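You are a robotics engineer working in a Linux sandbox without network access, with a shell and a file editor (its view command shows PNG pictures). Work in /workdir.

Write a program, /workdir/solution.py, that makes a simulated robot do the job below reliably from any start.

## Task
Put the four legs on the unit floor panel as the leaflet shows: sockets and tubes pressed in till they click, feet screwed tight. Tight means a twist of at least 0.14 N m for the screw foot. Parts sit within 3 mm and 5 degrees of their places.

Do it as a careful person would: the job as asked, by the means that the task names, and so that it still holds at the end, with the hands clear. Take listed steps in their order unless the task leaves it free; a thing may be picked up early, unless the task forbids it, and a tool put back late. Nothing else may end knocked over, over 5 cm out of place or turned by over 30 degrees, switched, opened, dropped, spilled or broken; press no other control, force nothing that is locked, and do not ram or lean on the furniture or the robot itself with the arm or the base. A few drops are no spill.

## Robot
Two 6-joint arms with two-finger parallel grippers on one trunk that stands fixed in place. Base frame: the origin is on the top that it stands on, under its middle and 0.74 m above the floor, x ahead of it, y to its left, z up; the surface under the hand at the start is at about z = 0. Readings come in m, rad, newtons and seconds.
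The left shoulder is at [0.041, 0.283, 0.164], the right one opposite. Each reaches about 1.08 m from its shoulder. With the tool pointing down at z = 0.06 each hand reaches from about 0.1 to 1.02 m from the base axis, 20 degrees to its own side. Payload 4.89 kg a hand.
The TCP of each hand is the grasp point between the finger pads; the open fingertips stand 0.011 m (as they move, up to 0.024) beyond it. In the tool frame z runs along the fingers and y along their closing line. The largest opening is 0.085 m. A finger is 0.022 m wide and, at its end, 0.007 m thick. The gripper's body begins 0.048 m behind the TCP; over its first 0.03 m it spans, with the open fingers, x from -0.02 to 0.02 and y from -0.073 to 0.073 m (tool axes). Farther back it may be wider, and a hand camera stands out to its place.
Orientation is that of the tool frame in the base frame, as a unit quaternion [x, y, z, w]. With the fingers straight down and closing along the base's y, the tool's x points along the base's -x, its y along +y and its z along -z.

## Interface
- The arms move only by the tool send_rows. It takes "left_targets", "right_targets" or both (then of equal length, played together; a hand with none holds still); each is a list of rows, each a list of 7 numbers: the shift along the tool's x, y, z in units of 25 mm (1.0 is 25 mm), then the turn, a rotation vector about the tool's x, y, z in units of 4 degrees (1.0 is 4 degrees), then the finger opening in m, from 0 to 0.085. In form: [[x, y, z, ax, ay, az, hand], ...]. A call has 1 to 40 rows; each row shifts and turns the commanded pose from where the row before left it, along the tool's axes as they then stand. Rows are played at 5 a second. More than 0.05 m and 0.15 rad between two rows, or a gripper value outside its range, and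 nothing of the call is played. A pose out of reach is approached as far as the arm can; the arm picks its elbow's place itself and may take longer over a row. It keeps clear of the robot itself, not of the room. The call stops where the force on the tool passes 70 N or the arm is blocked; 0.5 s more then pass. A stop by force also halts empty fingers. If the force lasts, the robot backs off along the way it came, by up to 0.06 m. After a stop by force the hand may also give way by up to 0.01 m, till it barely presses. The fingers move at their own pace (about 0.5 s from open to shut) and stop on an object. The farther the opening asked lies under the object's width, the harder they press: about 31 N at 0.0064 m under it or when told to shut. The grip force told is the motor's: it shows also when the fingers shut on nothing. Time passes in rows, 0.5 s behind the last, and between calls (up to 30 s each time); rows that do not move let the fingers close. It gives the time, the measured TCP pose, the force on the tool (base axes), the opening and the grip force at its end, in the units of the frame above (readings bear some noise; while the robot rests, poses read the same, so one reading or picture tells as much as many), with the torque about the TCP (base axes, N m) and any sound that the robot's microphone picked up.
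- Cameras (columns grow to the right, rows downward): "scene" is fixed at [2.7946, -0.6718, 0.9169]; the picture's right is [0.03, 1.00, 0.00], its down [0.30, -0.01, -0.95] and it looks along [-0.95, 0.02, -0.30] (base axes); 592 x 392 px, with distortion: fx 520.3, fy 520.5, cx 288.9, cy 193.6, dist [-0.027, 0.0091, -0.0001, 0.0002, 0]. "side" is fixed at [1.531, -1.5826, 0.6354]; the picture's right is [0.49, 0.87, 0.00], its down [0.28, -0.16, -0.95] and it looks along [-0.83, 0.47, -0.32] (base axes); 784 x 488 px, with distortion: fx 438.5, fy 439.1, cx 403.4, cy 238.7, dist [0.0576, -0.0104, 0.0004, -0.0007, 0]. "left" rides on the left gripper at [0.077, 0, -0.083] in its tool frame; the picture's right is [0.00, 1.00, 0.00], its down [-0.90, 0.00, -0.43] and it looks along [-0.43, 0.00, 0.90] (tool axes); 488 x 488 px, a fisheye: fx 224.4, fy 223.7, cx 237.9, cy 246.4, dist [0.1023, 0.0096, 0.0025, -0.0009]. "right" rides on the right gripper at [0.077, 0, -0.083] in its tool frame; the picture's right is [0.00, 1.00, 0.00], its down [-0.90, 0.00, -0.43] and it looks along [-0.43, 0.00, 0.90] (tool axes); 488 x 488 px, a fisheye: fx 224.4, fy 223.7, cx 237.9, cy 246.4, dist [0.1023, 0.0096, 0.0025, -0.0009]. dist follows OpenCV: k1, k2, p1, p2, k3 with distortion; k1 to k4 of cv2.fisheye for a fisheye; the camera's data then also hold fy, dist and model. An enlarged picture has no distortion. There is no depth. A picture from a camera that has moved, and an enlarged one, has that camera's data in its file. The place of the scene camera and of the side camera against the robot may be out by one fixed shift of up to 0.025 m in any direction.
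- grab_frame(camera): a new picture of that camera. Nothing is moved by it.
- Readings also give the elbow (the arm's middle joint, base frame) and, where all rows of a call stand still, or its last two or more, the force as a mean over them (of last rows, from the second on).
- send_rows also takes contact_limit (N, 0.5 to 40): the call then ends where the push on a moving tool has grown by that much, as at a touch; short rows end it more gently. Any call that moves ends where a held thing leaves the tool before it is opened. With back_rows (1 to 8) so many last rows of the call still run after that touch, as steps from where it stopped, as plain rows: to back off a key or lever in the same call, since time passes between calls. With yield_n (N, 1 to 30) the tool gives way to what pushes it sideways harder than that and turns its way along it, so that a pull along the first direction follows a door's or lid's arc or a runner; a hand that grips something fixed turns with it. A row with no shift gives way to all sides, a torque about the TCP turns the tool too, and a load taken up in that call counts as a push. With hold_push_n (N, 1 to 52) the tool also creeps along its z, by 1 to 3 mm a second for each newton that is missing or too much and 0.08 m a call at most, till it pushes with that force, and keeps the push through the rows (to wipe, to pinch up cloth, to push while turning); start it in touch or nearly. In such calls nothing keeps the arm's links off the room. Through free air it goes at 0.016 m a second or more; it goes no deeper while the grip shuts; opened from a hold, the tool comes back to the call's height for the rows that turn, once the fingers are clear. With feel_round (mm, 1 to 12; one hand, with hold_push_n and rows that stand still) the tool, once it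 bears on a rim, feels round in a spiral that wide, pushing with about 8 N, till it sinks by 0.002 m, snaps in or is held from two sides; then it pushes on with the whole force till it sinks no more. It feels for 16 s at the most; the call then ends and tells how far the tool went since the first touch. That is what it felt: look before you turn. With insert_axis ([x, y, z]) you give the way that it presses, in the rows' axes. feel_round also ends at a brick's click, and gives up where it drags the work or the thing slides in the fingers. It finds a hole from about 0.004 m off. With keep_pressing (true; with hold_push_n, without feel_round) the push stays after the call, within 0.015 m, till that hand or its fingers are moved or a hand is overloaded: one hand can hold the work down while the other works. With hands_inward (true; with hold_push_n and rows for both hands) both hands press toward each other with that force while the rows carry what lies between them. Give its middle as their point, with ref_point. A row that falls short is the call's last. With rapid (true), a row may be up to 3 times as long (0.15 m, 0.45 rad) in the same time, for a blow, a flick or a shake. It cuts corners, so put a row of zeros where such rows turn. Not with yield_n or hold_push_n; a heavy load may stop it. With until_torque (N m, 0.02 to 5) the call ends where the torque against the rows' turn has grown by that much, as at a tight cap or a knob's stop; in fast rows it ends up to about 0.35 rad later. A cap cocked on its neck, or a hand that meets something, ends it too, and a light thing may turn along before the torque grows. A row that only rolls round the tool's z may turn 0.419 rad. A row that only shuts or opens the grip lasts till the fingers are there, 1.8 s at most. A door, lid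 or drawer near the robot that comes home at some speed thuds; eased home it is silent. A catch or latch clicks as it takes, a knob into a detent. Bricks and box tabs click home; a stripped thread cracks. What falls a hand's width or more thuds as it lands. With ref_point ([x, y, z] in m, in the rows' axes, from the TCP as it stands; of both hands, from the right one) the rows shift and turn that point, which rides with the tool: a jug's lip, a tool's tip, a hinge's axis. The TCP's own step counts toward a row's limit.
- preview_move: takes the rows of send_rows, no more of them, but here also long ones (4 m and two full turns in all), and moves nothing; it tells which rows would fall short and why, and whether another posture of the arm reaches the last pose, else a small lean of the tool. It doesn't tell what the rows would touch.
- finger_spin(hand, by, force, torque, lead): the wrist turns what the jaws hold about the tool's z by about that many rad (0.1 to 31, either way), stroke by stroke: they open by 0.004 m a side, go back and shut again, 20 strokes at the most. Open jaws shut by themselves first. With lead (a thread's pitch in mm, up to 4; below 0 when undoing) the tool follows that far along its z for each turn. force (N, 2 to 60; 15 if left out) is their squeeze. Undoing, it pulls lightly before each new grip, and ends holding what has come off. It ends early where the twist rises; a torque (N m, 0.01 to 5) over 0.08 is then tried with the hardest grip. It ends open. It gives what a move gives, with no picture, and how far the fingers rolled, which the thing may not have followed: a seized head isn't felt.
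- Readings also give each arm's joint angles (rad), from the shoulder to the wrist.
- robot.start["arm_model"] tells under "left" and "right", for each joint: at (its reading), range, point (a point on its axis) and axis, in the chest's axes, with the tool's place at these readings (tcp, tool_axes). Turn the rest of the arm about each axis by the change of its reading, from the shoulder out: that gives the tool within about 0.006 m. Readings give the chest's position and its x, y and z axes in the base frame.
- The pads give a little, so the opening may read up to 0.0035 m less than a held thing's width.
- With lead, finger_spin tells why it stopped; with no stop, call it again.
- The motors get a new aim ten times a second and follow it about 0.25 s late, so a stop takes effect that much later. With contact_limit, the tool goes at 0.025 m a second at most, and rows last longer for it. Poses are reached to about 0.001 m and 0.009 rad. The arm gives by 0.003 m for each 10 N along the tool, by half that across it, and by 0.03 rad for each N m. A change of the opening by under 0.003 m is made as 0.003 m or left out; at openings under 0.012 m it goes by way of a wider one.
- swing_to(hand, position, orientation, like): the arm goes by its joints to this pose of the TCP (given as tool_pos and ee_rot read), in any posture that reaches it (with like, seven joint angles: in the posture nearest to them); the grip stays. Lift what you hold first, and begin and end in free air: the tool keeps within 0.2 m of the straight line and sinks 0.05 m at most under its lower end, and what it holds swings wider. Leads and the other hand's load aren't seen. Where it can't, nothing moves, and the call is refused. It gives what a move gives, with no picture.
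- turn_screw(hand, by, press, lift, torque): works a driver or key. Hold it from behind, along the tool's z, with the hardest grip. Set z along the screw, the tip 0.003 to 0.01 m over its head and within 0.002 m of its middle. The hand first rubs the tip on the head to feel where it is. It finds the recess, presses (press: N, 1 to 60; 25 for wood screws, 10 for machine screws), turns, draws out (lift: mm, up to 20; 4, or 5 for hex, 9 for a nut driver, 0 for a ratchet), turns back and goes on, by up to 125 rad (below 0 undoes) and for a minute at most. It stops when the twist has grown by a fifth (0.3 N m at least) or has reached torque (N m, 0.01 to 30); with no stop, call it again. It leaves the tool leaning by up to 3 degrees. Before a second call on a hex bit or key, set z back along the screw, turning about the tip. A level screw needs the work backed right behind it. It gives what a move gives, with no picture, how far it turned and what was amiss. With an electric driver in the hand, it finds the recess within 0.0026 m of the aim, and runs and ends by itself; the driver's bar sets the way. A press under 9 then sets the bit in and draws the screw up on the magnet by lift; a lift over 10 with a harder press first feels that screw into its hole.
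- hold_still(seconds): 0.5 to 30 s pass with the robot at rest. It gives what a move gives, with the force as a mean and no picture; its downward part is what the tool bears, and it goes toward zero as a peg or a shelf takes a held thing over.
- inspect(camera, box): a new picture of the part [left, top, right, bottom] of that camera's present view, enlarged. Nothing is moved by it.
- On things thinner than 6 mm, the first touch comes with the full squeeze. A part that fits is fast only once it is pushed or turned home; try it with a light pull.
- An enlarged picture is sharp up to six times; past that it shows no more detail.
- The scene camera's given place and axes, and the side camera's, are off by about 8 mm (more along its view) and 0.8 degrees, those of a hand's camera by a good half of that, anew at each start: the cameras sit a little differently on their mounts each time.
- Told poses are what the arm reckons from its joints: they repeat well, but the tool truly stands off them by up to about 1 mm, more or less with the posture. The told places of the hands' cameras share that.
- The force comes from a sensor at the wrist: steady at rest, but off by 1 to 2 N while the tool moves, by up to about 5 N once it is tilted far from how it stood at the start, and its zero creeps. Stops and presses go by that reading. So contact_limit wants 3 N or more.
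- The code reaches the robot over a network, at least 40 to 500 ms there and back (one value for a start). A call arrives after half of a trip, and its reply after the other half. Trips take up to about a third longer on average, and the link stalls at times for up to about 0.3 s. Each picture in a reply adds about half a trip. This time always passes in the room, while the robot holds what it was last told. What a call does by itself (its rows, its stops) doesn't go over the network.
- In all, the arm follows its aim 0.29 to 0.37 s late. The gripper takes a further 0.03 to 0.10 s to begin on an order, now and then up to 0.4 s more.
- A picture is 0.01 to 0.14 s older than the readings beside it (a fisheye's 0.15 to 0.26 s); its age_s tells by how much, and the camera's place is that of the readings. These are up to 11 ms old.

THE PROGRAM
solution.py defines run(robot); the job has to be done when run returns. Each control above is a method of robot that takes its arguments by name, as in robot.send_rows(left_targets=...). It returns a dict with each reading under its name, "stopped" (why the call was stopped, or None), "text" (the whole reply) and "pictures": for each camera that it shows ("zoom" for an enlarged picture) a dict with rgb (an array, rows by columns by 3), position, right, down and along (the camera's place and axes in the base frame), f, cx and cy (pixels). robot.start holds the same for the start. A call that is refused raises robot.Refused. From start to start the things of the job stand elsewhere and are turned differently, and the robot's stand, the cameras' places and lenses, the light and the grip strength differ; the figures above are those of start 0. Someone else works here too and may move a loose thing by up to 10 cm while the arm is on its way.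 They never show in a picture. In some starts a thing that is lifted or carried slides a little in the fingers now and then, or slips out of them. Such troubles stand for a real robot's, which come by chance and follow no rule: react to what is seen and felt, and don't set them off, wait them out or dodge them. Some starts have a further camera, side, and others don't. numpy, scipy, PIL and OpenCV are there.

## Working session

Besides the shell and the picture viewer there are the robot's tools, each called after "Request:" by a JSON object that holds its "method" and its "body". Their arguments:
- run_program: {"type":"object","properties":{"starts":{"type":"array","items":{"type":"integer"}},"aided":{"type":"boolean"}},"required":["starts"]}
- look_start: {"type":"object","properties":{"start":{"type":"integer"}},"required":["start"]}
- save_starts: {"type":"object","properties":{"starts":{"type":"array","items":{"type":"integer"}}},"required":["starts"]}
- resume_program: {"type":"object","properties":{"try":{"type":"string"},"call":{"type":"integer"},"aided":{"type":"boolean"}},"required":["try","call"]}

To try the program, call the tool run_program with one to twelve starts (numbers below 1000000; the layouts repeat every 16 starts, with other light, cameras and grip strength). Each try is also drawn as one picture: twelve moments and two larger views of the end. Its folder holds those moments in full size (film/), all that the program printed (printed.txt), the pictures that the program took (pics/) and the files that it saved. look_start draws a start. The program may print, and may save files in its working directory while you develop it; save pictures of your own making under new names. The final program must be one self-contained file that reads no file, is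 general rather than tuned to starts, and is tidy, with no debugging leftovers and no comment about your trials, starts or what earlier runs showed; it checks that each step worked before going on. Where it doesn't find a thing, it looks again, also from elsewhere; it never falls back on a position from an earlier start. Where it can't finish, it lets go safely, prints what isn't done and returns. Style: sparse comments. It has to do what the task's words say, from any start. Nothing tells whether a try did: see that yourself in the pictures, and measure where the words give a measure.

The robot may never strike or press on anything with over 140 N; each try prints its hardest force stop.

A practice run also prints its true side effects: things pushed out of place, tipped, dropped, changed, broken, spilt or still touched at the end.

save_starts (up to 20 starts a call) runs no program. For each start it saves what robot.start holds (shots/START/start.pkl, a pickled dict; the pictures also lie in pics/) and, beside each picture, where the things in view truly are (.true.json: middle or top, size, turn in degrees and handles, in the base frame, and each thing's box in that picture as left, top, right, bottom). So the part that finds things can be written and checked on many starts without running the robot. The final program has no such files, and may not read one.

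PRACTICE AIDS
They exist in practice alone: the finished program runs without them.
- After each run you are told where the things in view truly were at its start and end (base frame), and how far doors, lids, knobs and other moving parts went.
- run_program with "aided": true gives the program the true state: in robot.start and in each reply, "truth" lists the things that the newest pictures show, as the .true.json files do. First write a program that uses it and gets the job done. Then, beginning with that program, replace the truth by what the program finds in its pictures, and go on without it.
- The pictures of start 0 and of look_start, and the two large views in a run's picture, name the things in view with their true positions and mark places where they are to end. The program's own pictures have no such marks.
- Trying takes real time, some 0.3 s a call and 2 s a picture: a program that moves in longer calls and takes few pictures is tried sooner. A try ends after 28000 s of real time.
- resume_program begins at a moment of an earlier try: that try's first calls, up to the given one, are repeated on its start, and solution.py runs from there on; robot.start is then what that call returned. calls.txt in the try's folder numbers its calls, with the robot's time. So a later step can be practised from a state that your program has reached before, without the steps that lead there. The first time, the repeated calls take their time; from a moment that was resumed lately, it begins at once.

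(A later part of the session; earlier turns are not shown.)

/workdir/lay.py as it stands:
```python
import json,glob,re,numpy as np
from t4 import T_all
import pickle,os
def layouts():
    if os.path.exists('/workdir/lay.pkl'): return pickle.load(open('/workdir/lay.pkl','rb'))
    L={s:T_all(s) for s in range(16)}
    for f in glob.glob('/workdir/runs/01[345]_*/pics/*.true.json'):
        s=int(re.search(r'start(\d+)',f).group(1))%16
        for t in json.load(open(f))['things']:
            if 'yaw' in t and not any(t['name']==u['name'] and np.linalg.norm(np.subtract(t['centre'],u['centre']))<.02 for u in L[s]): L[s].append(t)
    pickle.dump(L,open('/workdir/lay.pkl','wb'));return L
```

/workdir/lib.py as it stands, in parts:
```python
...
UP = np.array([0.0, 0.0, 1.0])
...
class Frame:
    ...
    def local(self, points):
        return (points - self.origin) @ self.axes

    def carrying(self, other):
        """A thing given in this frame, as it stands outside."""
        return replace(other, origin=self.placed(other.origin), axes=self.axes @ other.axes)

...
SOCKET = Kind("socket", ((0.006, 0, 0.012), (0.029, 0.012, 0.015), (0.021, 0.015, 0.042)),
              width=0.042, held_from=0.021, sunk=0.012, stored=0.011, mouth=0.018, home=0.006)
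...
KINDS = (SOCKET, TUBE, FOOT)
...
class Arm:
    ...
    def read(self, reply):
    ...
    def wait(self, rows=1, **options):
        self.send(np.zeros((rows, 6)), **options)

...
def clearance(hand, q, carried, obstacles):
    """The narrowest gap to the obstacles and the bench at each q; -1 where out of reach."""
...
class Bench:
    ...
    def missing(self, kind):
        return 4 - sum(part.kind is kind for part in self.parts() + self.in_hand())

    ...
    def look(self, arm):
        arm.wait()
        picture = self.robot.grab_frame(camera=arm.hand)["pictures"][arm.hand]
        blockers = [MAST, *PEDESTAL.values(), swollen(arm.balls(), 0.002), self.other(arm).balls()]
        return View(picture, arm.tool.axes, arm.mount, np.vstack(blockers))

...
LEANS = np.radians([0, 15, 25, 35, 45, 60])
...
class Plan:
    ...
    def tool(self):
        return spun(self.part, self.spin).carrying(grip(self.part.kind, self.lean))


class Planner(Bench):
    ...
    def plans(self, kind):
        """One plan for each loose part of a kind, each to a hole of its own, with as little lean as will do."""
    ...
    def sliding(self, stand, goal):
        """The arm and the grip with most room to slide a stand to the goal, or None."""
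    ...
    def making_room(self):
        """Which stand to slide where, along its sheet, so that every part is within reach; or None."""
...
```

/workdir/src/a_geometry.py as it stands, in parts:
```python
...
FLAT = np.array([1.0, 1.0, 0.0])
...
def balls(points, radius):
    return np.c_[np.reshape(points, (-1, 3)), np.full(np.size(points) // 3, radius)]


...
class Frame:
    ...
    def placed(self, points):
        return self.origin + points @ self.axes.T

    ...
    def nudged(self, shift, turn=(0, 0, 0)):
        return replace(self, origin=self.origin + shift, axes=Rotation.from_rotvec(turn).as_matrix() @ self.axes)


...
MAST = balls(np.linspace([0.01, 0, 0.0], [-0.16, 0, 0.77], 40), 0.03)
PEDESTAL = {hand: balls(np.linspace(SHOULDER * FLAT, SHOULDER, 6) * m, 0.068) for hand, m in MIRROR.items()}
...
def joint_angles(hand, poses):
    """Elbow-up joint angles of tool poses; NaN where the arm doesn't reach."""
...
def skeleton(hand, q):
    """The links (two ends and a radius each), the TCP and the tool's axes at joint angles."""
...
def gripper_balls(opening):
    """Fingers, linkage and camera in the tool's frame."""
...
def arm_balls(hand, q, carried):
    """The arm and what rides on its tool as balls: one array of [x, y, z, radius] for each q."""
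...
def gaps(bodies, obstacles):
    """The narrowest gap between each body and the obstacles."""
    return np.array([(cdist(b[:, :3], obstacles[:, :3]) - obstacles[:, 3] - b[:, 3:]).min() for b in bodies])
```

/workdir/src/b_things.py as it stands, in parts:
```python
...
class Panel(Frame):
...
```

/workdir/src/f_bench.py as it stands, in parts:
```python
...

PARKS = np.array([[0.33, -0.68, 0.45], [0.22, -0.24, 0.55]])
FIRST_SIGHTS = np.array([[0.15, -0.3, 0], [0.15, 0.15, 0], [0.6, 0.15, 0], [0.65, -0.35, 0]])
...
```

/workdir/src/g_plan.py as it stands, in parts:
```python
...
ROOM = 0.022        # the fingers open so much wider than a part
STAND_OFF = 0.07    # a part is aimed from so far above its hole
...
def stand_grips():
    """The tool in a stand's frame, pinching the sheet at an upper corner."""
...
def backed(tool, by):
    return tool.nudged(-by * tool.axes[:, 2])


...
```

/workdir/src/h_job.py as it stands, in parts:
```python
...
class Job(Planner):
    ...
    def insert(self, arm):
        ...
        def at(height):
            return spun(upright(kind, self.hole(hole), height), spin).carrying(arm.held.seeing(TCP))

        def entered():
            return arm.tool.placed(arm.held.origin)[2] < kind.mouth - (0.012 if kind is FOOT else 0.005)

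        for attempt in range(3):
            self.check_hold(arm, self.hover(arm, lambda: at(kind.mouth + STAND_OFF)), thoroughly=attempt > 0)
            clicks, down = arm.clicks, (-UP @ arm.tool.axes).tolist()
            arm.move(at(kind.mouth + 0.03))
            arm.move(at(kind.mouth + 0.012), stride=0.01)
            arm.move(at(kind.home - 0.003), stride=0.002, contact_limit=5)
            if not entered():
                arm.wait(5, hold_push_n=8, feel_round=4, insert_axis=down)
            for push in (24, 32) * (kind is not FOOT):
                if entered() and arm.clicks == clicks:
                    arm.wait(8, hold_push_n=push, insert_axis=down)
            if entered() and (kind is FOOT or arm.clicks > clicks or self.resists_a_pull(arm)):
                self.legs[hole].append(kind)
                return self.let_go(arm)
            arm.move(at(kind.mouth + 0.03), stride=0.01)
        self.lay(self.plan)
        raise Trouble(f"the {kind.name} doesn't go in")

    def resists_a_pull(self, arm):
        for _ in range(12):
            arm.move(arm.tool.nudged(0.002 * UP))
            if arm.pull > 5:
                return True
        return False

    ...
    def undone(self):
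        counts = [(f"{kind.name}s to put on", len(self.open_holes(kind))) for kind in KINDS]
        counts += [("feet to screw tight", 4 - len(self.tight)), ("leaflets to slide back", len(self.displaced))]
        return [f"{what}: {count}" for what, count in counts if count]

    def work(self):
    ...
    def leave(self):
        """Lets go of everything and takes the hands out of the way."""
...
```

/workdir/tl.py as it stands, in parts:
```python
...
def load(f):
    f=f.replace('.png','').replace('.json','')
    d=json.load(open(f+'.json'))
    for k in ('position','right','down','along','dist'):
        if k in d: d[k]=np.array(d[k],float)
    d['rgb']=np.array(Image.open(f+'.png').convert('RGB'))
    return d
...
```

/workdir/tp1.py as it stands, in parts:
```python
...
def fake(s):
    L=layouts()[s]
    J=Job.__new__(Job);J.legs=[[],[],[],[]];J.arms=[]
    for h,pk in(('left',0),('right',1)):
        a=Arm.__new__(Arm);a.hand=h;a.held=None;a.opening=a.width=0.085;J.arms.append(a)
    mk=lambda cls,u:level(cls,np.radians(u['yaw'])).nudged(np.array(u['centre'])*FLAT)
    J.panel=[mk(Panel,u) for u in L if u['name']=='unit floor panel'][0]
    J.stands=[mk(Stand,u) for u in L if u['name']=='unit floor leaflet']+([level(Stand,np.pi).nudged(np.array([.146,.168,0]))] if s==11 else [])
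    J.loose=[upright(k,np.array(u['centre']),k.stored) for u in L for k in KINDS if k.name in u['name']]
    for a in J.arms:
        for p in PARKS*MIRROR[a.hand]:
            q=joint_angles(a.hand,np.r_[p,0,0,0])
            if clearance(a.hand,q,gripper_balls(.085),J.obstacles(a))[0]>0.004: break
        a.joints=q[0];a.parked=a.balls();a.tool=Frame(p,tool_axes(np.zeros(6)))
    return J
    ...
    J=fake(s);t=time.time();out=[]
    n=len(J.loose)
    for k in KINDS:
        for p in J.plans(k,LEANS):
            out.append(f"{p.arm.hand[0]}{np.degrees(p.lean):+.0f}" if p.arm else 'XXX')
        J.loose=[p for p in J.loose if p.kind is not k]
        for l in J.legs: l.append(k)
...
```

```bash
cd /workdir; python3 - <<'E'
def sub(f,a,b):
    s=open(f).read(); assert s.count(a)>=1,(f,a); open(f,'w').write(s.replace(a,b,1))
sub('src/h_job.py','clicks, down = arm.clicks, (-UP @ arm.tool.axes).tolist()','clicks, weight, down = arm.clicks, arm.pull, (-UP @ arm.tool.axes).tolist()')
sub('src/h_job.py','self.resists_a_pull(arm))','self.resists_a_pull(arm, weight))')
sub('src/h_job.py','def resists_a_pull(self, arm):','def resists_a_pull(self, arm, weight):')
sub('src/h_job.py','if arm.pull > 5:','if arm.pull - weight > 5:')
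E
cat > ser.py <<'E'


import pickle,io
class _P(pickle.Pickler):
    def persistent_id(s,o):
        if isinstance(o,Kind): return ('kind',o.name)
        if isinstance(o,type) and globals().get(o.__name__) is o and o.__module__==Frame.__module__: return ('class',o.__name__)
        if getattr(type(o),'_is_robot',0): return ('robot',)
def _dumps(o):
    f=io.BytesIO();_P(f).dump(o);return f.getvalue()
def _loads(b,robot):
    class U(pickle.Unpickler):
        def persistent_load(s,p): return {k.name:k for k in KINDS}[p[1]] if p[0]=='kind' else globals()[p[1]] if p[0]=='class' else robot
    return U(io.BytesIO(b)).load()
E
cat > dbg.py <<'E'


# ======== development wrapper (not part of the final program)
import time,traceback,builtins,base64
np.set_printoptions(suppress=True,precision=4,linewidth=200)
class _R:
    _is_robot=1
    def __init__(s,r): s.r=r;s.start=r.start;s.Refused=r.Refused;s.n=0;s.t=0;s.truth=None;s.last=r.start;s.pics=0
    def __getattr__(s,name):
        def call(**k):
            o=getattr(s.r,name)(**k);s.n+=1;s.t=o.get('time_s',s.t)
            if name in('grab_frame','inspect'): s.truth=o.get('truth');s.pics+=1
            if 'left_tool_pos' in o: s.last=o
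            opts={a:b for a,b in k.items() if 'targets' not in a and a!='insert_axis'}
            if name=='send_rows' and ((opts and opts!={'contact_limit':6}) or o['stopped'] or 'heard' in o['text']):
                h='left' if 'left_targets' in k else 'right'
                hd=[l.replace('tool went since the first touch','')[4:] if 'since' in l else l for l in o['text'].splitlines() if 'heard' in l or 'since the first' in l]
                st=(o['stopped'] or '');st=st[st.find(':')+2:][:36] if st else ''
                _log(f"   {h[0]} {' '.join(f'{a[:4]}={b}' for a,b in opts.items())} p={np.array(o[h+'_tool_pos'])} F={np.round(o[h+'_force'],1)} Tz={o[h+'_ft_torque'][2]} w={o[h+'_gripper_width']} {st} {hd or ''}")
            return o
        return call
_rob=None;_job=None
def _log(*a): builtins.print(f'[{_rob.n} {_rob.t:.0f}s]',*a)
def print(*a): _log('>>',*a)
def _wrap(cls,name,fmt):
    f=getattr(cls,name)
    def g(self,*a,**k):
        r=f(self,*a,**k)
        try: m=fmt(self,r,*a,**k)
        except Exception as e: m='fmt '+repr(e)
        if m: _log(name,m)
        return r
    setattr(cls,name,g)
def _pre(cls,name,fmt):
    f=getattr(cls,name)
    def g(self,*a,**k):
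        m=fmt(self,*a,**k)
        if m: _log(name,m)
        return f(self,*a,**k)
    setattr(cls,name,g)
def _saved(job,r,arm):
    names=[f.name for f in traceback.extract_stack() if f.name not in('g','_saved')]
    open(f'look_{_rob.n:04d}.pkl','wb').write(_dumps(dict(job=job,hand=arm.hand,caller=names[-1],stack=names,truth=_rob.truth,n=_rob.n,pic=_rob.pics)))
def _step(job):
    open(f'step_{_rob.n:04d}.pkl','wb').write(_dumps(dict(job=job,n=_rob.n)))
def _yaw(t): return round(float(np.degrees(t.yaw)),1)
def _true(part):
    c=[t for t in _rob.truth or [] if part.kind.name in t['name']]
    if not c: return ''
    t=min(c,key=lambda t:np.linalg.norm(np.array(t['centre'])-part.middle))
    return f"err {np.round((part.middle-t['centre'])*1000,1)}"
_wrap(Bench,'look',_saved)
_pre(Job,'step',_step)
_wrap(Bench,'calibrate',lambda s,r,arm,v:f'{arm.hand} {np.round(arm.mount*1000,1)} views {len(r)}')
_wrap(Bench,'find_stands',lambda s,r,*a,**k:[(x.origin[:2],_yaw(x)) for x in s.stands])
_wrap(Bench,'follow_stands',lambda s,r,*a,**k:[(x.origin[:2],_yaw(x)) for x in s.stands])
_wrap(Bench,'find_parts',lambda s,r,*a,**k:f'missing {[s.missing(k) for k in KINDS]} '+str([(p.kind.name,p.middle,np.round(p.axes[:,2],2),_true(p)) for p in s.loose if p.fallen]))
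_pre(Job,'pick',lambda s,p:f'{p.part.kind.name} {p.part.middle} {p.arm.hand} spin {np.degrees(p.spin):.0f} lean {np.degrees(p.lean):.0f} hole {p.hole} cost {p.cost:.2f}')
_pre(Job,'lay',lambda s,p:f'{p.part.middle} {np.round(p.part.axes[:,2],2)}')
_pre(Job,'slide',lambda s,n,g:f'{n} {g.origin}')
_pre(Job,'screw',lambda s,h:f'hole {h}')
_wrap(Job,'feel_height',lambda s,r,a:f'{r:.4f}')
_wrap(Job,'stroke',lambda s,r,a,se:r and f'tight Tz={a.twist}')
_pre(Bench,'survey',lambda s,p,**k:f'{p}')
_ch=Job.check_hold
def _check(s,arm,view,thoroughly):
    h=arm.held;_ch(s,arm,view,thoroughly)
    _log('hold',_true(arm.tool.carrying(arm.held)),'' if h is arm.held else f'corrected by {np.round((arm.held.origin-h.origin)*1000,1)} {np.round(arm.held.axes[:,2]-h.axes[:,2],3)}')
Job.check_hold=_check
_STATE=None
def _hook(job): pass
def run(robot):
    global _rob
    _rob=_R(robot)
    try:
        if _STATE:
            s=_loads(base64.b64decode(_STATE),_rob);job=s['job'];_rob.n=s['n']
            for a in job.arms: a.wait()
        else: job=Job(_rob)
        _hook(job)
        job.work();job.leave();print(job.undone() or 'done')
    except Exception: builtins.print(traceback.format_exc())
    _log('end')
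E
cat > mk.sh <<'E'
#!/bin/bash
# mk.sh : final | mk.sh dbg [state.pkl|-] [hook.py]
cd /workdir && cat src/*.py ser.py > lib.py && cat src/*.py > solution.py
if [ -n "$1" ]; then cat ser.py dbg.py >> solution.py
  if [ -n "$2" ] && [ "$2" != - ]; then echo "_STATE='$(base64 -w0 $2)'" >> solution.py; fi
  if [ -n "$3" ]; then cat $3 >> solution.py; fi
fi
python3 -c "import solution" && cat src/*.py | wc -l
E
cat > rp.py <<'E'
# replay saved looks offline
import pickle,glob,re,os,numpy as np,builtins
from lib import *
from lib import _loads
np.set_printoptions(suppress=True,precision=3,linewidth=200)
from tl import load
from ds import draw,save
class R:
    pic=None
    def grab_frame(self,camera): return {'pictures':{camera:self.pic}}
def states(run): return sorted(glob.glob(f'/workdir/runs/{run}/look_*.pkl'))
def state(f): return _loads(open(f,'rb').read(),R())
def restore(f,s=None):
    s=s or state(f);J=s['job'];arm=J.arms[s['hand']=='right'];d=os.path.dirname(f)
    pf=sorted([p for p in glob.glob(d+'/pics/*.png') if '/000_' not in p],key=lambda p:int(os.path.basename(p).split('_')[0]))
    s['file']=pf[s['pic']-1];J.robot.pic=load(s['file'])
    w=Arm.wait;Arm.wait=lambda *a,**k:None
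    v=J.look(arm);Arm.wait=w
    return J,arm,v,s
def each(run,caller,lo=0,hi=9999):
    for f in states(run):
        if lo<=int(f[-8:-4])<=hi:
            s=state(f)
            if s['caller'] in caller: yield restore(f,s)
def true(s,name,near):
    c=[t for t in s['truth'] or [] if name in t['name']]
    return min(c,key=lambda t:np.linalg.norm(np.array(t['centre'])-near)) if c else None
E
python3 - <<'E'
s=open('/workdir/tp1.py').read()
s=s.replace("J.legs=[[],[],[],[]];","J.legs=[[],[],[],[]];J.failed_grips=[];J.working=None;").replace("J.plans(k,LEANS)","J.plans(k)")
s=s.replace("    n=len(J.loose)\n","""    n=len(J.loose)
    if not all(p.arm for p in J.plans(SOCKET)):
        r=J.making_room();out.append(str(r and (J.stands[0].local(r[1].origin).round(2),J.sliding(J.stands[0],r[1])[0].hand,J.sliding(r[1],J.stands[0])[0].hand)))
        if r: J.stands[r[0]]=r[1]
""")
open('/workdir/tp1.py','w').write(s)
E
./mk.sh dbg; python3 tp1.py
```

```text
1361
0 n=12 None XXX l+25 XXX l+35 | XXX l-0 l+35 l-0 | l-0 r-0 l-0 l-0 | 21.5
1 n=12 r+15 r-0 l+35 l-15 | l+35 r-0 l-15 l-0 | r-0 r-0 r-0 r-0 | 7.0
2 n=12 None XXX l+25 XXX l+25 | r-45 r-0 r-15 l-0 | r-0 r-0 r-0 r-0 | 14.8
3 n=12 r+25 r-0 l+35 l-15 | l-35 r-0 l+15 r-0 | r-0 r-0 r-0 r-0 | 7.2
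4 n=12 r+25 r-0 l+35 l+15 | l-45 r-0 l+15 l-0 | r-0 r-0 r-0 r-0 | 8.0
5 n=12 l+35 l+15 l+35 l+15 | l+45 l-0 l+15 r-0 | r-0 r-0 r-0 r-0 | 8.0
6 n=12 l-45 l+15 l-45 l+15 | l+45 r-0 l+15 r-0 | r-0 r-0 r-0 r-0 | 9.0
7 n=12 l+35 l-15 l+35 l-15 | l-35 l-0 l-15 l-0 | r-0 r-0 l-0 r-0 | 7.4
8 n=12 l-45 l+15 l+35 l+15 | l+45 l-0 l+15 l-0 | l-0 r-0 l-0 l-0 | 9.1
9 n=12 r-0 r-0 r-0 r-0 | r+15 l-0 l-0 l-0 | l-0 l-15 r-0 l-15 | 2.7
10 n=12 l-0 r-0 r-0 l-0 | l-15 l-0 l-0 l-0 | l-0 l-15 l-0 l-15 | 2.8
11 n=12 r-0 r-0 r-0 r-0 | r+15 r+25 r-0 l-15 | r-0 r-0 r-0 l-0 | 2.5
12 n=12 l+25 l-0 l+25 l-15 | l-25 l-0 l-15 l-0 | l-0 r-0 l-0 l-0 | 5.6
13 n=12 r-0 r-0 r-0 r-0 | l-0 l-0 l-0 l-0 | l-0 l-15 l-0 l-15 | 2.2Traceback (most recent call last):
  File "/workdir/tp1.py", line 24, in <module>
    r=J.making_room();out.append(str(r and (J.stands[0].local(r[1].origin).round(2),J.sliding(J.stands[0],r[1])[0].hand,J.sliding(r[1],J.stands[0])[0].hand)))
                                                                                                                        ~~~~~~~~~~~~~~~~~~~~~~~~~~~^^^
TypeError: 'NoneType' object is not subscriptable
```

```bash
cd /workdir; cat > tp4.py <<'E'
from tp1 import *
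import builtins
print=builtins.print
np.set_printoptions(suppress=True,precision=3,linewidth=200)
G=list(stand_grips())
for s in (0,2,14):
    J=fake(s);stand=J.stands[0];print('layout',s,J.arms[1].tool.origin)
    footprints = [balls(part.middle * FLAT, 0.06) for part in J.loose] + [balls(J.panel.placed(Panel.edge), 0)]
    for by in (0,-.09,-.18,-.24):
        goal = stand.nudged(stand.axes @ [by, 0.1 * abs(by), 0])
        print(' by',by,'gap',gaps([goal.balls()],np.vstack([MAST,*PEDESTAL.values()])),gaps([goal.balls()],np.vstack(footprints)))
        a=J.arms[0]
        for name,ob in (('sheet',None),('mast',MAST),('other',J.arms[1].parked),('ped',PEDESTAL['right'])):
            row=[]
            for g in G[:10]:
                tool,sheet=goal.carrying(g),goal.balls()
                q=joint_angles(a.hand,[tool.pose,backed(tool,STAND_OFF).pose])
                row.append(clearance(a.hand,q,gripper_balls(2*ROOM),ob if ob is not None else sheet[np.linalg.norm(sheet[:,:3]-tool.origin,axis=1)>.07]).min())
            print('     ',name,np.array(row))
E
python3 tp4.py
```

```text
layout 0 [ 0.22 -0.24  0.55]
 by 0 gap [0.046] [0.037]
      sheet [ 0.04   0.04   0.04   0.04   0.041  0.041  0.042  0.042  0.043 -1.   ]
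      mast [ 0.084  0.084  0.078  0.078  0.044  0.044  0.018  0.018 -0.013 -1.   ]
      other [-0.014 -0.014 -0.02  -0.02  -0.023 -0.023 -0.012 -0.012 -0.012 -1.   ]
      ped [ 0.084  0.084  0.084  0.084  0.084  0.084  0.084  0.084  0.084 -1.   ]
 by -0.09 gap [0.066] [0.045]
      sheet [ 0.04   0.04   0.04   0.04   0.041  0.041  0.042  0.042  0.043 -1.   ]
      mast [ 0.034  0.034  0.074  0.074  0.084  0.084  0.07   0.07   0.044 -1.   ]
      other [ 0.026  0.036  0.     0.    -0.025 -0.025 -0.016 -0.016 -0.016 -1.   ]
      ped [ 0.062  0.062  0.06   0.06   0.058  0.058  0.056  0.056  0.055 -1.   ]
 by -0.18 gap [0.129] [0.029]
      sheet [-1.    -1.     0.04   0.04   0.041  0.041  0.042  0.042  0.043 -1.   ]
      mast [-1.    -1.     0.018  0.018  0.039  0.039  0.043  0.043  0.029 -1.   ]
      other [-1.    -1.     0.031  0.031  0.019  0.019 -0.013 -0.013 -0.018 -1.   ]
      ped [-1.    -1.     0.079  0.079  0.069  0.069  0.06   0.06   0.049 -1.   ]
 by -0.24 gap [0.162] [0.03]
      sheet [-1.    -1.     0.04   0.04   0.041  0.041  0.042 -1.     0.043 -1.   ]
      mast [-1.    -1.    -0.02  -0.02   0.014  0.014  0.018 -1.     0.011 -1.   ]
      other [-1.    -1.     0.021  0.021  0.04   0.04   0.011 -1.    -0.018 -1.   ]
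      ped [-1.    -1.     0.084  0.084  0.084  0.084  0.08  -1.     0.056 -1.   ]
layout 2 [ 0.22 -0.24  0.55]
 by 0 gap [0.034] [0.058]
      sheet [ 0.04   0.04   0.04   0.04   0.041  0.041  0.042 -1.     0.043 -1.   ]
      mast [ 0.035  0.035  0.068  0.068  0.082  0.082  0.069 -1.     0.045 -1.   ]
      other [ 0.016  0.023 -0.013 -0.013 -0.023 -0.023 -0.015 -1.    -0.026 -1.   ]
      ped [ 0.046  0.046  0.044  0.044  0.042  0.042  0.041 -1.     0.038 -1.   ]
 by -0.09 gap [0.1] [0.078]
      sheet [-1.    -1.     0.04   0.04   0.041  0.041  0.042 -1.     0.043 -1.   ]
      mast [-1.    -1.     0.008  0.008  0.025  0.025  0.029 -1.     0.019 -1.   ]
      other [-1.    -1.     0.026  0.026  0.     0.    -0.022 -1.    -0.024 -1.   ]
      ped [-1.    -1.     0.059  0.059  0.051  0.051  0.041 -1.     0.028 -1.   ]
 by -0.18 gap [0.155] [0.109]
      sheet [-1.    -1.    -1.    -1.     0.041 -1.     0.042 -1.     0.043 -1.   ]
      mast [-1.    -1.    -1.    -1.    -0.019 -1.    -0.011 -1.    -0.011 -1.   ]
      other [-1.    -1.    -1.    -1.     0.026 -1.    -0.008 -1.    -0.039 -1.   ]
      ped [-1.    -1.    -1.    -1.     0.068 -1.     0.061 -1.     0.031 -1.   ]
 by -0.24 gap [0.202] [0.129]
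      sheet [-1.    -1.    -1.    -1.    -1.    -1.     0.042 -1.     0.043  0.043]
      mast [-1.    -1.    -1.    -1.    -1.    -1.    -0.028 -1.    -0.017 -0.017]
      other [-1.    -1.    -1.    -1.    -1.    -1.     0.026 -1.    -0.017 -0.017]
      ped [-1.    -1.    -1.    -1.    -1.    -1.     0.055 -1.     0.003  0.003]
layout 14 [ 0.22 -0.24  0.55]
 by 0 gap [0.08] [0.064]
      sheet [ 0.04   0.04   0.04  -1.     0.041 -1.     0.042 -1.     0.043  0.043]
      mast [ 0.034  0.034 -0.017 -1.    -0.056 -1.    -0.067 -1.    -0.06  -0.06 ]
      other [ 0.042  0.042  0.046 -1.     0.051 -1.     0.05  -1.     0.047  0.047]
      ped [ 0.084  0.084  0.084 -1.     0.084 -1.     0.084 -1.     0.084  0.084]
 by -0.09 gap [0.05] [0.124]
      sheet [ 0.04   0.04   0.04  -1.     0.041 -1.     0.042 -1.     0.043  0.043]
      mast [ 0.084  0.084  0.071 -1.     0.029 -1.    -0.003 -1.    -0.032 -0.032]
      other [ 0.044  0.044  0.036 -1.     0.032 -1.     0.033 -1.     0.037  0.037]
      ped [ 0.081  0.081  0.084 -1.     0.084 -1.     0.084 -1.     0.084  0.084]
 by -0.18 gap [0.08] [0.141]
      sheet [ 0.04   0.04   0.04  -1.     0.041 -1.     0.042 -1.     0.043  0.043]
      mast [ 0.039  0.039  0.059 -1.     0.069 -1.     0.069 -1.     0.057  0.057]
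      other [ 0.031  0.031  0.047 -1.     0.038 -1.     0.04  -1.     0.027  0.027]
      ped [ 0.066  0.066  0.063 -1.     0.06  -1.     0.057 -1.     0.055  0.055]
 by -0.24 gap [0.122] [0.152]
      sheet [ 0.04  -1.     0.04  -1.     0.041 -1.     0.042 -1.     0.043  0.043]
      mast [-0.014 -1.     0.02  -1.     0.033 -1.     0.037 -1.     0.033  0.033]
      other [ 0.009 -1.     0.05  -1.     0.035 -1.     0.024 -1.     0.002  0.002]
      ped [ 0.084 -1.     0.076 -1.     0.067 -1.     0.059 -1.     0.05   0.05 ]
```

```bash
cd /workdir; cat > tp4.py <<'E'
from tp1 import *
import builtins
print=builtins.print
np.set_printoptions(suppress=True,precision=3,linewidth=200)
G=list(stand_grips())
for q in ([.6,-.45,1.05],[.9,-.45,1.05],[.9,-.3,.7],[1.3,-.3,.9],[1.8,-.3,.9],[2.2,-.3,1.0]):
  q=np.array([*q,q[1]+q[2],np.pi/2,0]);print(q,skeleton('right',q)[1],joint_angles('right',Frame(*(x[0] for x in skeleton('right',q)[1:])).pose))
  P=arm_balls('right',q,gripper_balls(.085))[0]
  for s,bys in ((0,(0,-.09,-.18)),(2,(0,-.045,-.09)),(14,(0,-.09,-.18))):
    J=fake(s);stand=J.stands[0];a=J.arms[0];rows=[];own=[]
    for by in bys:
        goal = stand.nudged(stand.axes @ [by, 0.1 * abs(by), 0]);row=[]
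        for g in G[:10]:
            tool,sheet=goal.carrying(g),goal.balls()
            qq=joint_angles(a.hand,[tool.pose,backed(tool,STAND_OFF).pose])
            row.append(clearance(a.hand,qq,gripper_balls(2*ROOM),np.vstack([P,MAST])).min())
        rows.append(row);own.append(gaps([P],np.vstack([goal.balls(),MAST]))[0])
    print('   ',s,np.min(rows,0),np.min(own).round(3))
E
python3 tp4.py
```

```text
[ 0.6   -0.45   1.05   0.6    1.571  0.   ] [[ 0.097 -0.232  0.628]] [[ 0.6   -0.45   1.05   0.6    1.571 -0.   ]]
    0 [-1.    -1.     0.018  0.018  0.021  0.021  0.018  0.018 -0.013 -1.   ] 0.07
    2 [-1.    -1.     0.008  0.008  0.015  0.015  0.014 -1.     0.009 -1.   ] 0.083
    14 [ 0.034  0.034 -0.017 -1.    -0.056 -1.    -0.067 -1.    -0.06  -0.06 ] 0.092
[ 0.9   -0.45   1.05   0.6    1.571  0.   ] [[ 0.04  -0.23   0.628]] [[ 0.9   -0.45   1.05   0.6    1.571  0.   ]]
    0 [-1.    -1.     0.018  0.018  0.039  0.039  0.018  0.018 -0.013 -1.   ] 0.082
    2 [-1.    -1.     0.008  0.008  0.025  0.025  0.029 -1.     0.019 -1.   ] 0.091
    14 [ 0.034  0.034 -0.017 -1.    -0.056 -1.    -0.067 -1.    -0.06  -0.06 ] 0.102
[ 0.9   -0.3    0.7    0.4    1.571  0.   ] [[ 0.034 -0.237  0.689]] [[ 0.9   -0.3    0.7    0.4    1.571  0.   ]]
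    0 [-1.    -1.     0.014  0.014  0.021  0.021  0.018  0.018 -0.013 -1.   ] 0.082
    2 [-1.    -1.     0.003  0.003  0.006  0.006  0.019 -1.     0.019 -1.   ] 0.091
    14 [ 0.034  0.034 -0.017 -1.    -0.056 -1.    -0.067 -1.    -0.06  -0.06 ] 0.102
[ 1.3   -0.3    0.9    0.6    1.571  0.   ] [[-0.017 -0.196  0.652]] [[ 1.3   -0.3    0.9    0.6    1.571 -0.   ]]
    0 [-1.    -1.     0.018  0.018  0.039  0.039  0.018  0.018 -0.013 -1.   ] 0.096
    2 [-1.    -1.     0.008  0.008  0.025  0.025  0.029 -1.     0.019 -1.   ] 0.099
    14 [ 0.034  0.034 -0.017 -1.    -0.056 -1.    -0.067 -1.    -0.06  -0.06 ] 0.113
[ 1.8   -0.3    0.9    0.6    1.571  0.   ] [[-0.115 -0.26   0.652]] [[ 1.8   -0.3    0.9    0.6    1.571 -0.   ]]
    0 [-1.    -1.     0.018  0.018  0.039  0.039  0.018  0.018 -0.013 -1.   ] 0.11
    2 [-1.    -1.     0.008  0.008  0.025  0.025  0.029 -1.     0.019 -1.   ] 0.101
    14 [ 0.034  0.034 -0.017 -1.    -0.056 -1.    -0.067 -1.    -0.06  -0.06 ] 0.12
[ 2.2   -0.3    1.     0.7    1.571  0.   ] [[-0.182 -0.315  0.628]] [[ 2.2   -0.3    1.     0.7    1.571 -0.   ]]
    0 [-1.    -1.     0.018  0.018  0.039  0.039  0.018  0.018 -0.013 -1.   ] 0.116
    2 [-1.    -1.     0.008  0.008  0.025  0.025  0.029 -1.     0.019 -1.   ] 0.098
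    14 [ 0.034  0.034 -0.017 -1.    -0.056 -1.    -0.067 -1.    -0.06  -0.06 ] 0.12
```

```bash
cd /workdir; sed -i 's/\[0.22, -0.24, 0.55\]/[0.04, -0.23, 0.63]/' src/f_bench.py; sed -i 's/,J.sliding(r\[1\],J.stands\[0\])\[0\].hand//' tp1.py; ./mk.sh dbg; python3 tp1.py
```

```text
1361
0 n=12 (array([-0.18,  0.02,  0.  ]), 'left') r-0 r-0 r-0 r-0 | r-0 r-0 r-0 l-0 | r-0 r-0 r-0 r-0 | 17.2
1 n=12 r+15 r-0 l+35 l-15 | l+35 r-0 l-15 l-0 | r-0 r-0 r-0 r-0 | 7.6
2 n=12 (array([-0.09,  0.01,  0.  ]), 'left') r-0 r-0 r-0 r-0 | r-0 r-0 r-0 l-0 | r-0 r-0 r-0 r-0 | 6.4
3 n=12 r+25 r-0 l+35 l-15 | l-35 r-0 l+15 r-0 | r-0 r-0 r-0 r-0 | 7.4
4 n=12 r+25 r-0 l+35 l+15 | l-45 r-0 l+15 l-0 | r-0 r-0 r-0 r-0 | 8.0
5 n=12 l+35 l+15 l+35 l+15 | l+45 l-0 l+15 r-0 | r-0 r-0 r-0 r-0 | 8.0
6 n=12 l-45 l+15 l-45 l+15 | l+45 r-0 l+15 r-0 | r-0 r-0 r-0 r-0 | 9.3
7 n=12 l+35 l-15 l+35 l-15 | l-35 l-0 l-15 l-0 | r-0 r-0 l-0 r-0 | 7.3
8 n=12 l-45 l+15 l+35 l+15 | l+45 l-0 l+15 l-0 | l-0 r-0 l-0 l-0 | 9.5
9 n=12 r-0 r-0 r-0 r-0 | r+15 l-0 l-0 l-0 | l-0 l-15 r-0 l-15 | 2.9
10 n=12 l-0 r-0 r-0 l-0 | l-15 l-0 l-0 l-0 | l-0 l-15 l-0 l-15 | 3.0
11 n=12 r-0 r-0 r-0 r-0 | r+15 r+25 r-0 l-15 | r-0 r-0 r-0 l-0 | 2.6
12 n=12 l+25 l-0 l+25 l-15 | l-25 l-0 l-15 l-0 | l-0 r-0 l-0 l-0 | 5.5
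13 n=12 r-0 r-0 r-0 r-0 | l-0 l-0 l-0 l-0 | l-0 l-15 l-0 l-15 | 2.1
14 n=12 (array([-0.18,  0.02,  0.  ]), 'left') r-0 r-0 r-0 r-0 | r-0 r-0 r-0 l-0 | r-0 r-0 r-0 r-0 | 13.9
15 n=12 r-0 r-0 r-0 r-0 | l-15 l-0 l-0 l-0 | l-0 l-15 r-0 l-15 | 2.8
```

Request:
{"method": "run_program", "body": {"starts": [0,45], "aided": true}}

```text
start 0: the program ran to its end; ended at 459 s after 184 calls; force stops 0; side effects: none; picture: runs/017_start0/film.png
truly, at the start (base frame, m): unit floor panel middle [0.522, -0.13, 0.009], turned 129.0 degrees; leg socket middle [0.732, -0.463, 0.032], turned 126.0 degrees; leg tube middle [0.886, -0.353, 0.059], turned 126.0 degrees; screw foot middle [0.293, -0.011, 0.037], turned 135.0 degrees; leg socket middle [0.673, -0.382, 0.032], turned 126.0 degrees; leg tube middle [0.428, 0.124, 0.059], turned 135.0 degrees; screw foot middle [0.223, 0.06, 0.037], turned 135.0 degrees; leg socket middle [0.806, -0.41, 0.032], turned 126.0 degrees; leg tube middle [0.828, -0.271, 0.059], turned 126.0 degrees; screw foot middle [0.359, 0.054, 0.037], turned 135.0 degrees; leg socket middle [0.748, -0.328, 0.032], turned 126.0 degrees; leg tube middle [0.357, 0.194, 0.059], turned 135.0 degrees; screw foot middle [0.288, 0.125, 0.037], turned 135.0 degrees; unit floor leaflet middle [0.298, -0.334, 0.133], turned 142.0 degrees; unit floor parts board middle [0.329, 0.095, 0.023], turned 135.0 degrees; unit floor parts board middle [0.784, -0.364, 0.013], turned 126.0 degrees
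truly, at the end (base frame, m): unit floor panel middle [0.522, -0.13, 0.009], turned 129.0 degrees; leg socket middle [0.732, -0.463, 0.032], turned 126.0 degrees; leg tube middle [0.886, -0.353, 0.059], turned 126.0 degrees; screw foot middle [0.293, -0.011, 0.037], turned 135.0 degrees; leg socket middle [0.673, -0.382, 0.032], turned 126.0 degrees; leg tube middle [0.428, 0.124, 0.059], turned 135.0 degrees; screw foot middle [0.223, 0.06, 0.037], turned 135.0 degrees; leg socket middle [0.806, -0.41, 0.032], turned 126.0 degrees; leg tube middle [0.828, -0.271, 0.059], turned 126.0 degrees; screw foot middle [0.359, 0.054, 0.037], turned 135.0 degrees; leg socket middle [0.748, -0.328, 0.032], turned 126.0 degrees; leg tube middle [0.357, 0.194, 0.059], turned 135.0 degrees; screw foot middle [0.288, 0.125, 0.037], turned 135.0 degrees
truly, parts that move: brown spares box tuck flap turns from 90 (shut) to 0 (open) degrees: -0 at the start, -0 to -0 on the way, -0 at the end
[30 48s] find_stands [(array([ 0.3018, -0.3321]), 142.2)]
[52 88s] calibrate right [ 1.5 -2.4 -1.   0.9  0.1  5.5] views 7
[74 129s] calibrate left [ 5.   2.3  1.1 -4.4 -1.  -0.3] views 7
[74 129s] follow_stands [(array([ 0.2978, -0.3337]), 142.3)]
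[74 129s] find_parts missing [0, 0, 0] []
[75 142s] slide 0 [ 0.4293 -0.458   0.    ]
[75 142s] >> no free way for the left arm
[76 160s] survey [array([ 0.2978, -0.3337,  0.    ])]
[88 183s] follow_stands [(array([ 0.2984, -0.3318]), 142.4)]
[88 183s] find_parts missing [0, 0, 0] []
[88 183s] slide 0 [ 0.43   -0.4559  0.    ]
[88 183s] >> no free way for the left arm
[89 201s] survey [array([ 0.2984, -0.3318,  0.    ])]
[102 227s] follow_stands [(array([ 0.2985, -0.332 ]), 142.4)]
[102 227s] find_parts missing [0, 0, 0] []
[102 227s] slide 0 [ 0.4301 -0.4562  0.    ]
[102 227s] >> no free way for the left arm
[103 245s] survey [array([ 0.2985, -0.332 ,  0.    ])]
[116 270s] follow_stands [(array([ 0.2986, -0.3321]), 142.4)]
[116 270s] find_parts missing [0, 0, 0] []
[116 270s] slide 0 [ 0.4301 -0.4563  0.    ]
[116 270s] >> no free way for the left arm
[117 288s] survey [array([ 0.2986, -0.3321,  0.    ])]
[130 313s] follow_stands [(array([ 0.2986, -0.3321]), 142.4)]
[130 313s] find_parts missing [0, 0, 0] []
[130 313s] slide 0 [ 0.4302 -0.4562  0.    ]
[130 313s] >> no free way for the left arm
[131 328s] survey [array([ 0.2986, -0.3321,  0.    ])]
[144 353s] follow_stands [(array([ 0.2985, -0.332 ]), 142.4)]
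[144 353s] find_parts missing [0, 0, 0] []
[144 353s] slide 0 [ 0.4301 -0.4561  0.    ]
[144 353s] >> no free way for the left arm
[145 367s] survey [array([ 0.2985, -0.332 ,  0.    ])]
[158 393s] follow_stands [(array([ 0.2985, -0.332 ]), 142.4)]
[158 393s] find_parts missing [0, 0, 0] []
[158 393s] slide 0 [ 0.43   -0.4562  0.    ]
[158 393s] >> no free way for the left arm
[159 407s] slide 0 [ 0.2978 -0.3337  0.    ]
[164 423s] follow_stands [(array([ 0.2983, -0.334 ]), 142.8)]
[168 430s]    r cont=15 p=[ 0.1081 -0.2492  0.2526] F=[ 0.2 -4.1  5.5] Tz=0.22 w=0.0029  
[183 454s] follow_stands [(array([ 0.2963, -0.3349]), 142.2)]
[184 459s] >> ['sockets to put on: 4', 'tubes to put on: 4', 'foots to put on: 4', 'feet to screw tight: 4']
[184 459s] end

start 45: the program ran to its end; ended at 1060 s after 531 calls; force stops 0; side effects: none; picture: runs/017_start45/film.png
truly, at the start (base frame, m): unit floor panel middle [0.513, 0.179, 0.009], turned 134.0 degrees; leg socket middle [0.728, -0.082, 0.032], turned 138.0 degrees; leg tube middle [0.856, 0.058, 0.059], turned 138.0 degrees; screw foot middle [0.305, 0.331, 0.037], turned 134.0 degrees; leg socket middle [0.654, -0.015, 0.032], turned 138.0 degrees; leg tube middle [0.441, 0.464, 0.059], turned 134.0 degrees; screw foot middle [0.236, 0.403, 0.037], turned 134.0 degrees; leg socket middle [0.79, -0.014, 0.032], turned 138.0 degrees; leg tube middle [0.782, 0.126, 0.059], turned 138.0 degrees; screw foot middle [0.371, 0.395, 0.037], turned 134.0 degrees; leg socket middle [0.716, 0.053, 0.032], turned 138.0 degrees; leg tube middle [0.372, 0.535, 0.059], turned 134.0 degrees; screw foot middle [0.301, 0.467, 0.037], turned 134.0 degrees
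truly, at the end (base frame, m): unit floor panel middle [0.514, 0.173, 0.009], turned 132.0 degrees; leg socket middle [0.504, 0.042, 0.027], turned 152.0 degrees; leg tube middle [0.644, 0.17, 0.074], turned 132.0 degrees; screw foot middle [0.382, 0.175, 0.116], turned 114.0 degrees; leg socket middle [0.382, 0.175, 0.027], turned 166.0 degrees; leg tube middle [0.382, 0.175, 0.074], turned 90.0 degrees; screw foot middle [0.504, 0.042, 0.116], turned -174.0 degrees; leg socket middle [0.644, 0.17, 0.027], turned 151.0 degrees; leg tube middle [0.504, 0.042, 0.074], turned 122.0 degrees; screw foot middle [0.644, 0.17, 0.116], turned 112.0 degrees; leg socket middle [0.523, 0.303, 0.027], turned 151.0 degrees; leg tube middle [0.523, 0.303, 0.074], turned 89.0 degrees; screw foot middle [0.523, 0.303, 0.116], turned 94.0 degrees
truly, parts that move: brown spares box left lid wing turns from 90 (shut) to 0 (open) degrees: 0 at the start, 0 to 0 on the way, 0 at the end

[356 713s] pick foot [0.302  0.4661 0.037 ] left spin 45 lean -15 hole 1 cost 0.42
[366 732s] hold err [-1.5 -0.   2.1] corrected by [ 0.7 -0.  -2.4] [-0.  0.  0.]
[369 737s]    l cont=5 p=[0.5251 0.3067 0.1802] F=[-1.1  0.4  0.5] Tz=-0.04 w=0.054 the force on the tool changed by as  
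[370 741s]    l hold=8 feel=4 p=[0.5235 0.3074 0.1619] F=[0.1 0.7 1.4] Tz=-0.01 w=0.054 it sank and bears again, or is held  ['left : [-0.0013, 0.0003, -0.0171]']
[372 744s] screw hole 1
[381 770s]    l hold=4 unti=0.08 p=[0.5224 0.3058 0.1483] F=[-4.9  4.4  6.7] Tz=0.0 w=0.0532  
[389 795s]    l hold=4 unti=0.08 p=[0.5227 0.3055 0.1439] F=[-1.8  0.8  5.8] Tz=0.01 w=0.0536  
[397 814s]    l hold=4 unti=0.08 p=[0.5227 0.3056 0.1394] F=[-1.   1.1  5.1] Tz=0.01 w=0.0536  
[405 834s]    l hold=4 unti=0.08 p=[0.5222 0.3055 0.1361] F=[0.1 1.1 0.9] Tz=-0.1 w=0.0532 the torque grew by the amount asked; 
[431 859s] stroke tight Tz=0.23
[435 867s]    l cont=4 p=[0.5222 0.3056 0.1643] F=[0.  1.  1.9] Tz=-0.02 w=0.0198 the force on the tool changed by as  
[436 868s] feel_height 0.1417
[436 868s] pick foot [0.236  0.4015 0.037 ] left spin 45 lean -15 hole 3 cost 0.89
[441 877s] >> the left arm didn't get there: head pan, tilt: [0.237, 0.93]
[443 881s]    l cont=10 p=[0.2458 0.4113 0.1638] F=[ 0.   0.6 -0.3] Tz=-0.05 w=0.0851  
[443 881s] survey [array([0.236 , 0.4015, 0.037 ])]
[456 904s] follow_stands [(array([-0.2199,  0.0787]), -135.2), (array([ 0.3027, -0.0767]), 140.4)]
[456 904s] find_parts missing [0, 0, 0] []
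[456 904s] pick foot [0.2357 0.4007 0.037 ] left spin 0 lean -15 hole 3 cost 0.93
[468 930s] hold err [-0.5 -0.8  0.4] 
[471 937s]    l cont=5 p=[0.5044 0.0465 0.162 ] F=[-0.1  0.9  1. ] Tz=-0.05 w=0.054 the force on the tool changed by as  
[473 940s] screw hole 3
[482 966s]    l hold=4 unti=0.08 p=[0.5047 0.0418 0.1488] F=[ 3.7 -1.7  2.7] Tz=0.0 w=0.0536  
[490 988s]    l hold=4 unti=0.08 p=[0.5031 0.0412 0.145 ] F=[-3.9 -2.4  3.3] Tz=0.0 w=0.0532  
[498 1008s]    l hold=4 unti=0.08 p=[0.5034 0.0415 0.141 ] F=[-3.5 -2.5  4.9] Tz=0.0 w=0.0532  
[506 1026s]    l hold=4 unti=0.08 p=[0.5036 0.0414 0.1377] F=[0.5 0.5 1.9] Tz=-0.15 w=0.0536 the torque grew by the amount asked; 
[523 1042s] stroke tight Tz=0.22
[527 1050s]    l cont=4 p=[0.5035 0.0411 0.1644] F=[0.3 0.6 1.9] Tz=0.0 w=0.0198 the force on the tool changed by as  
[528 1051s] feel_height 0.1418
[530 1056s]    l cont=10 p=[0.5039 0.0412 0.2567] F=[0.3 0.8 0.8] Tz=-0.04 w=0.0414  
[531 1060s] >> done
[531 1060s] end
```

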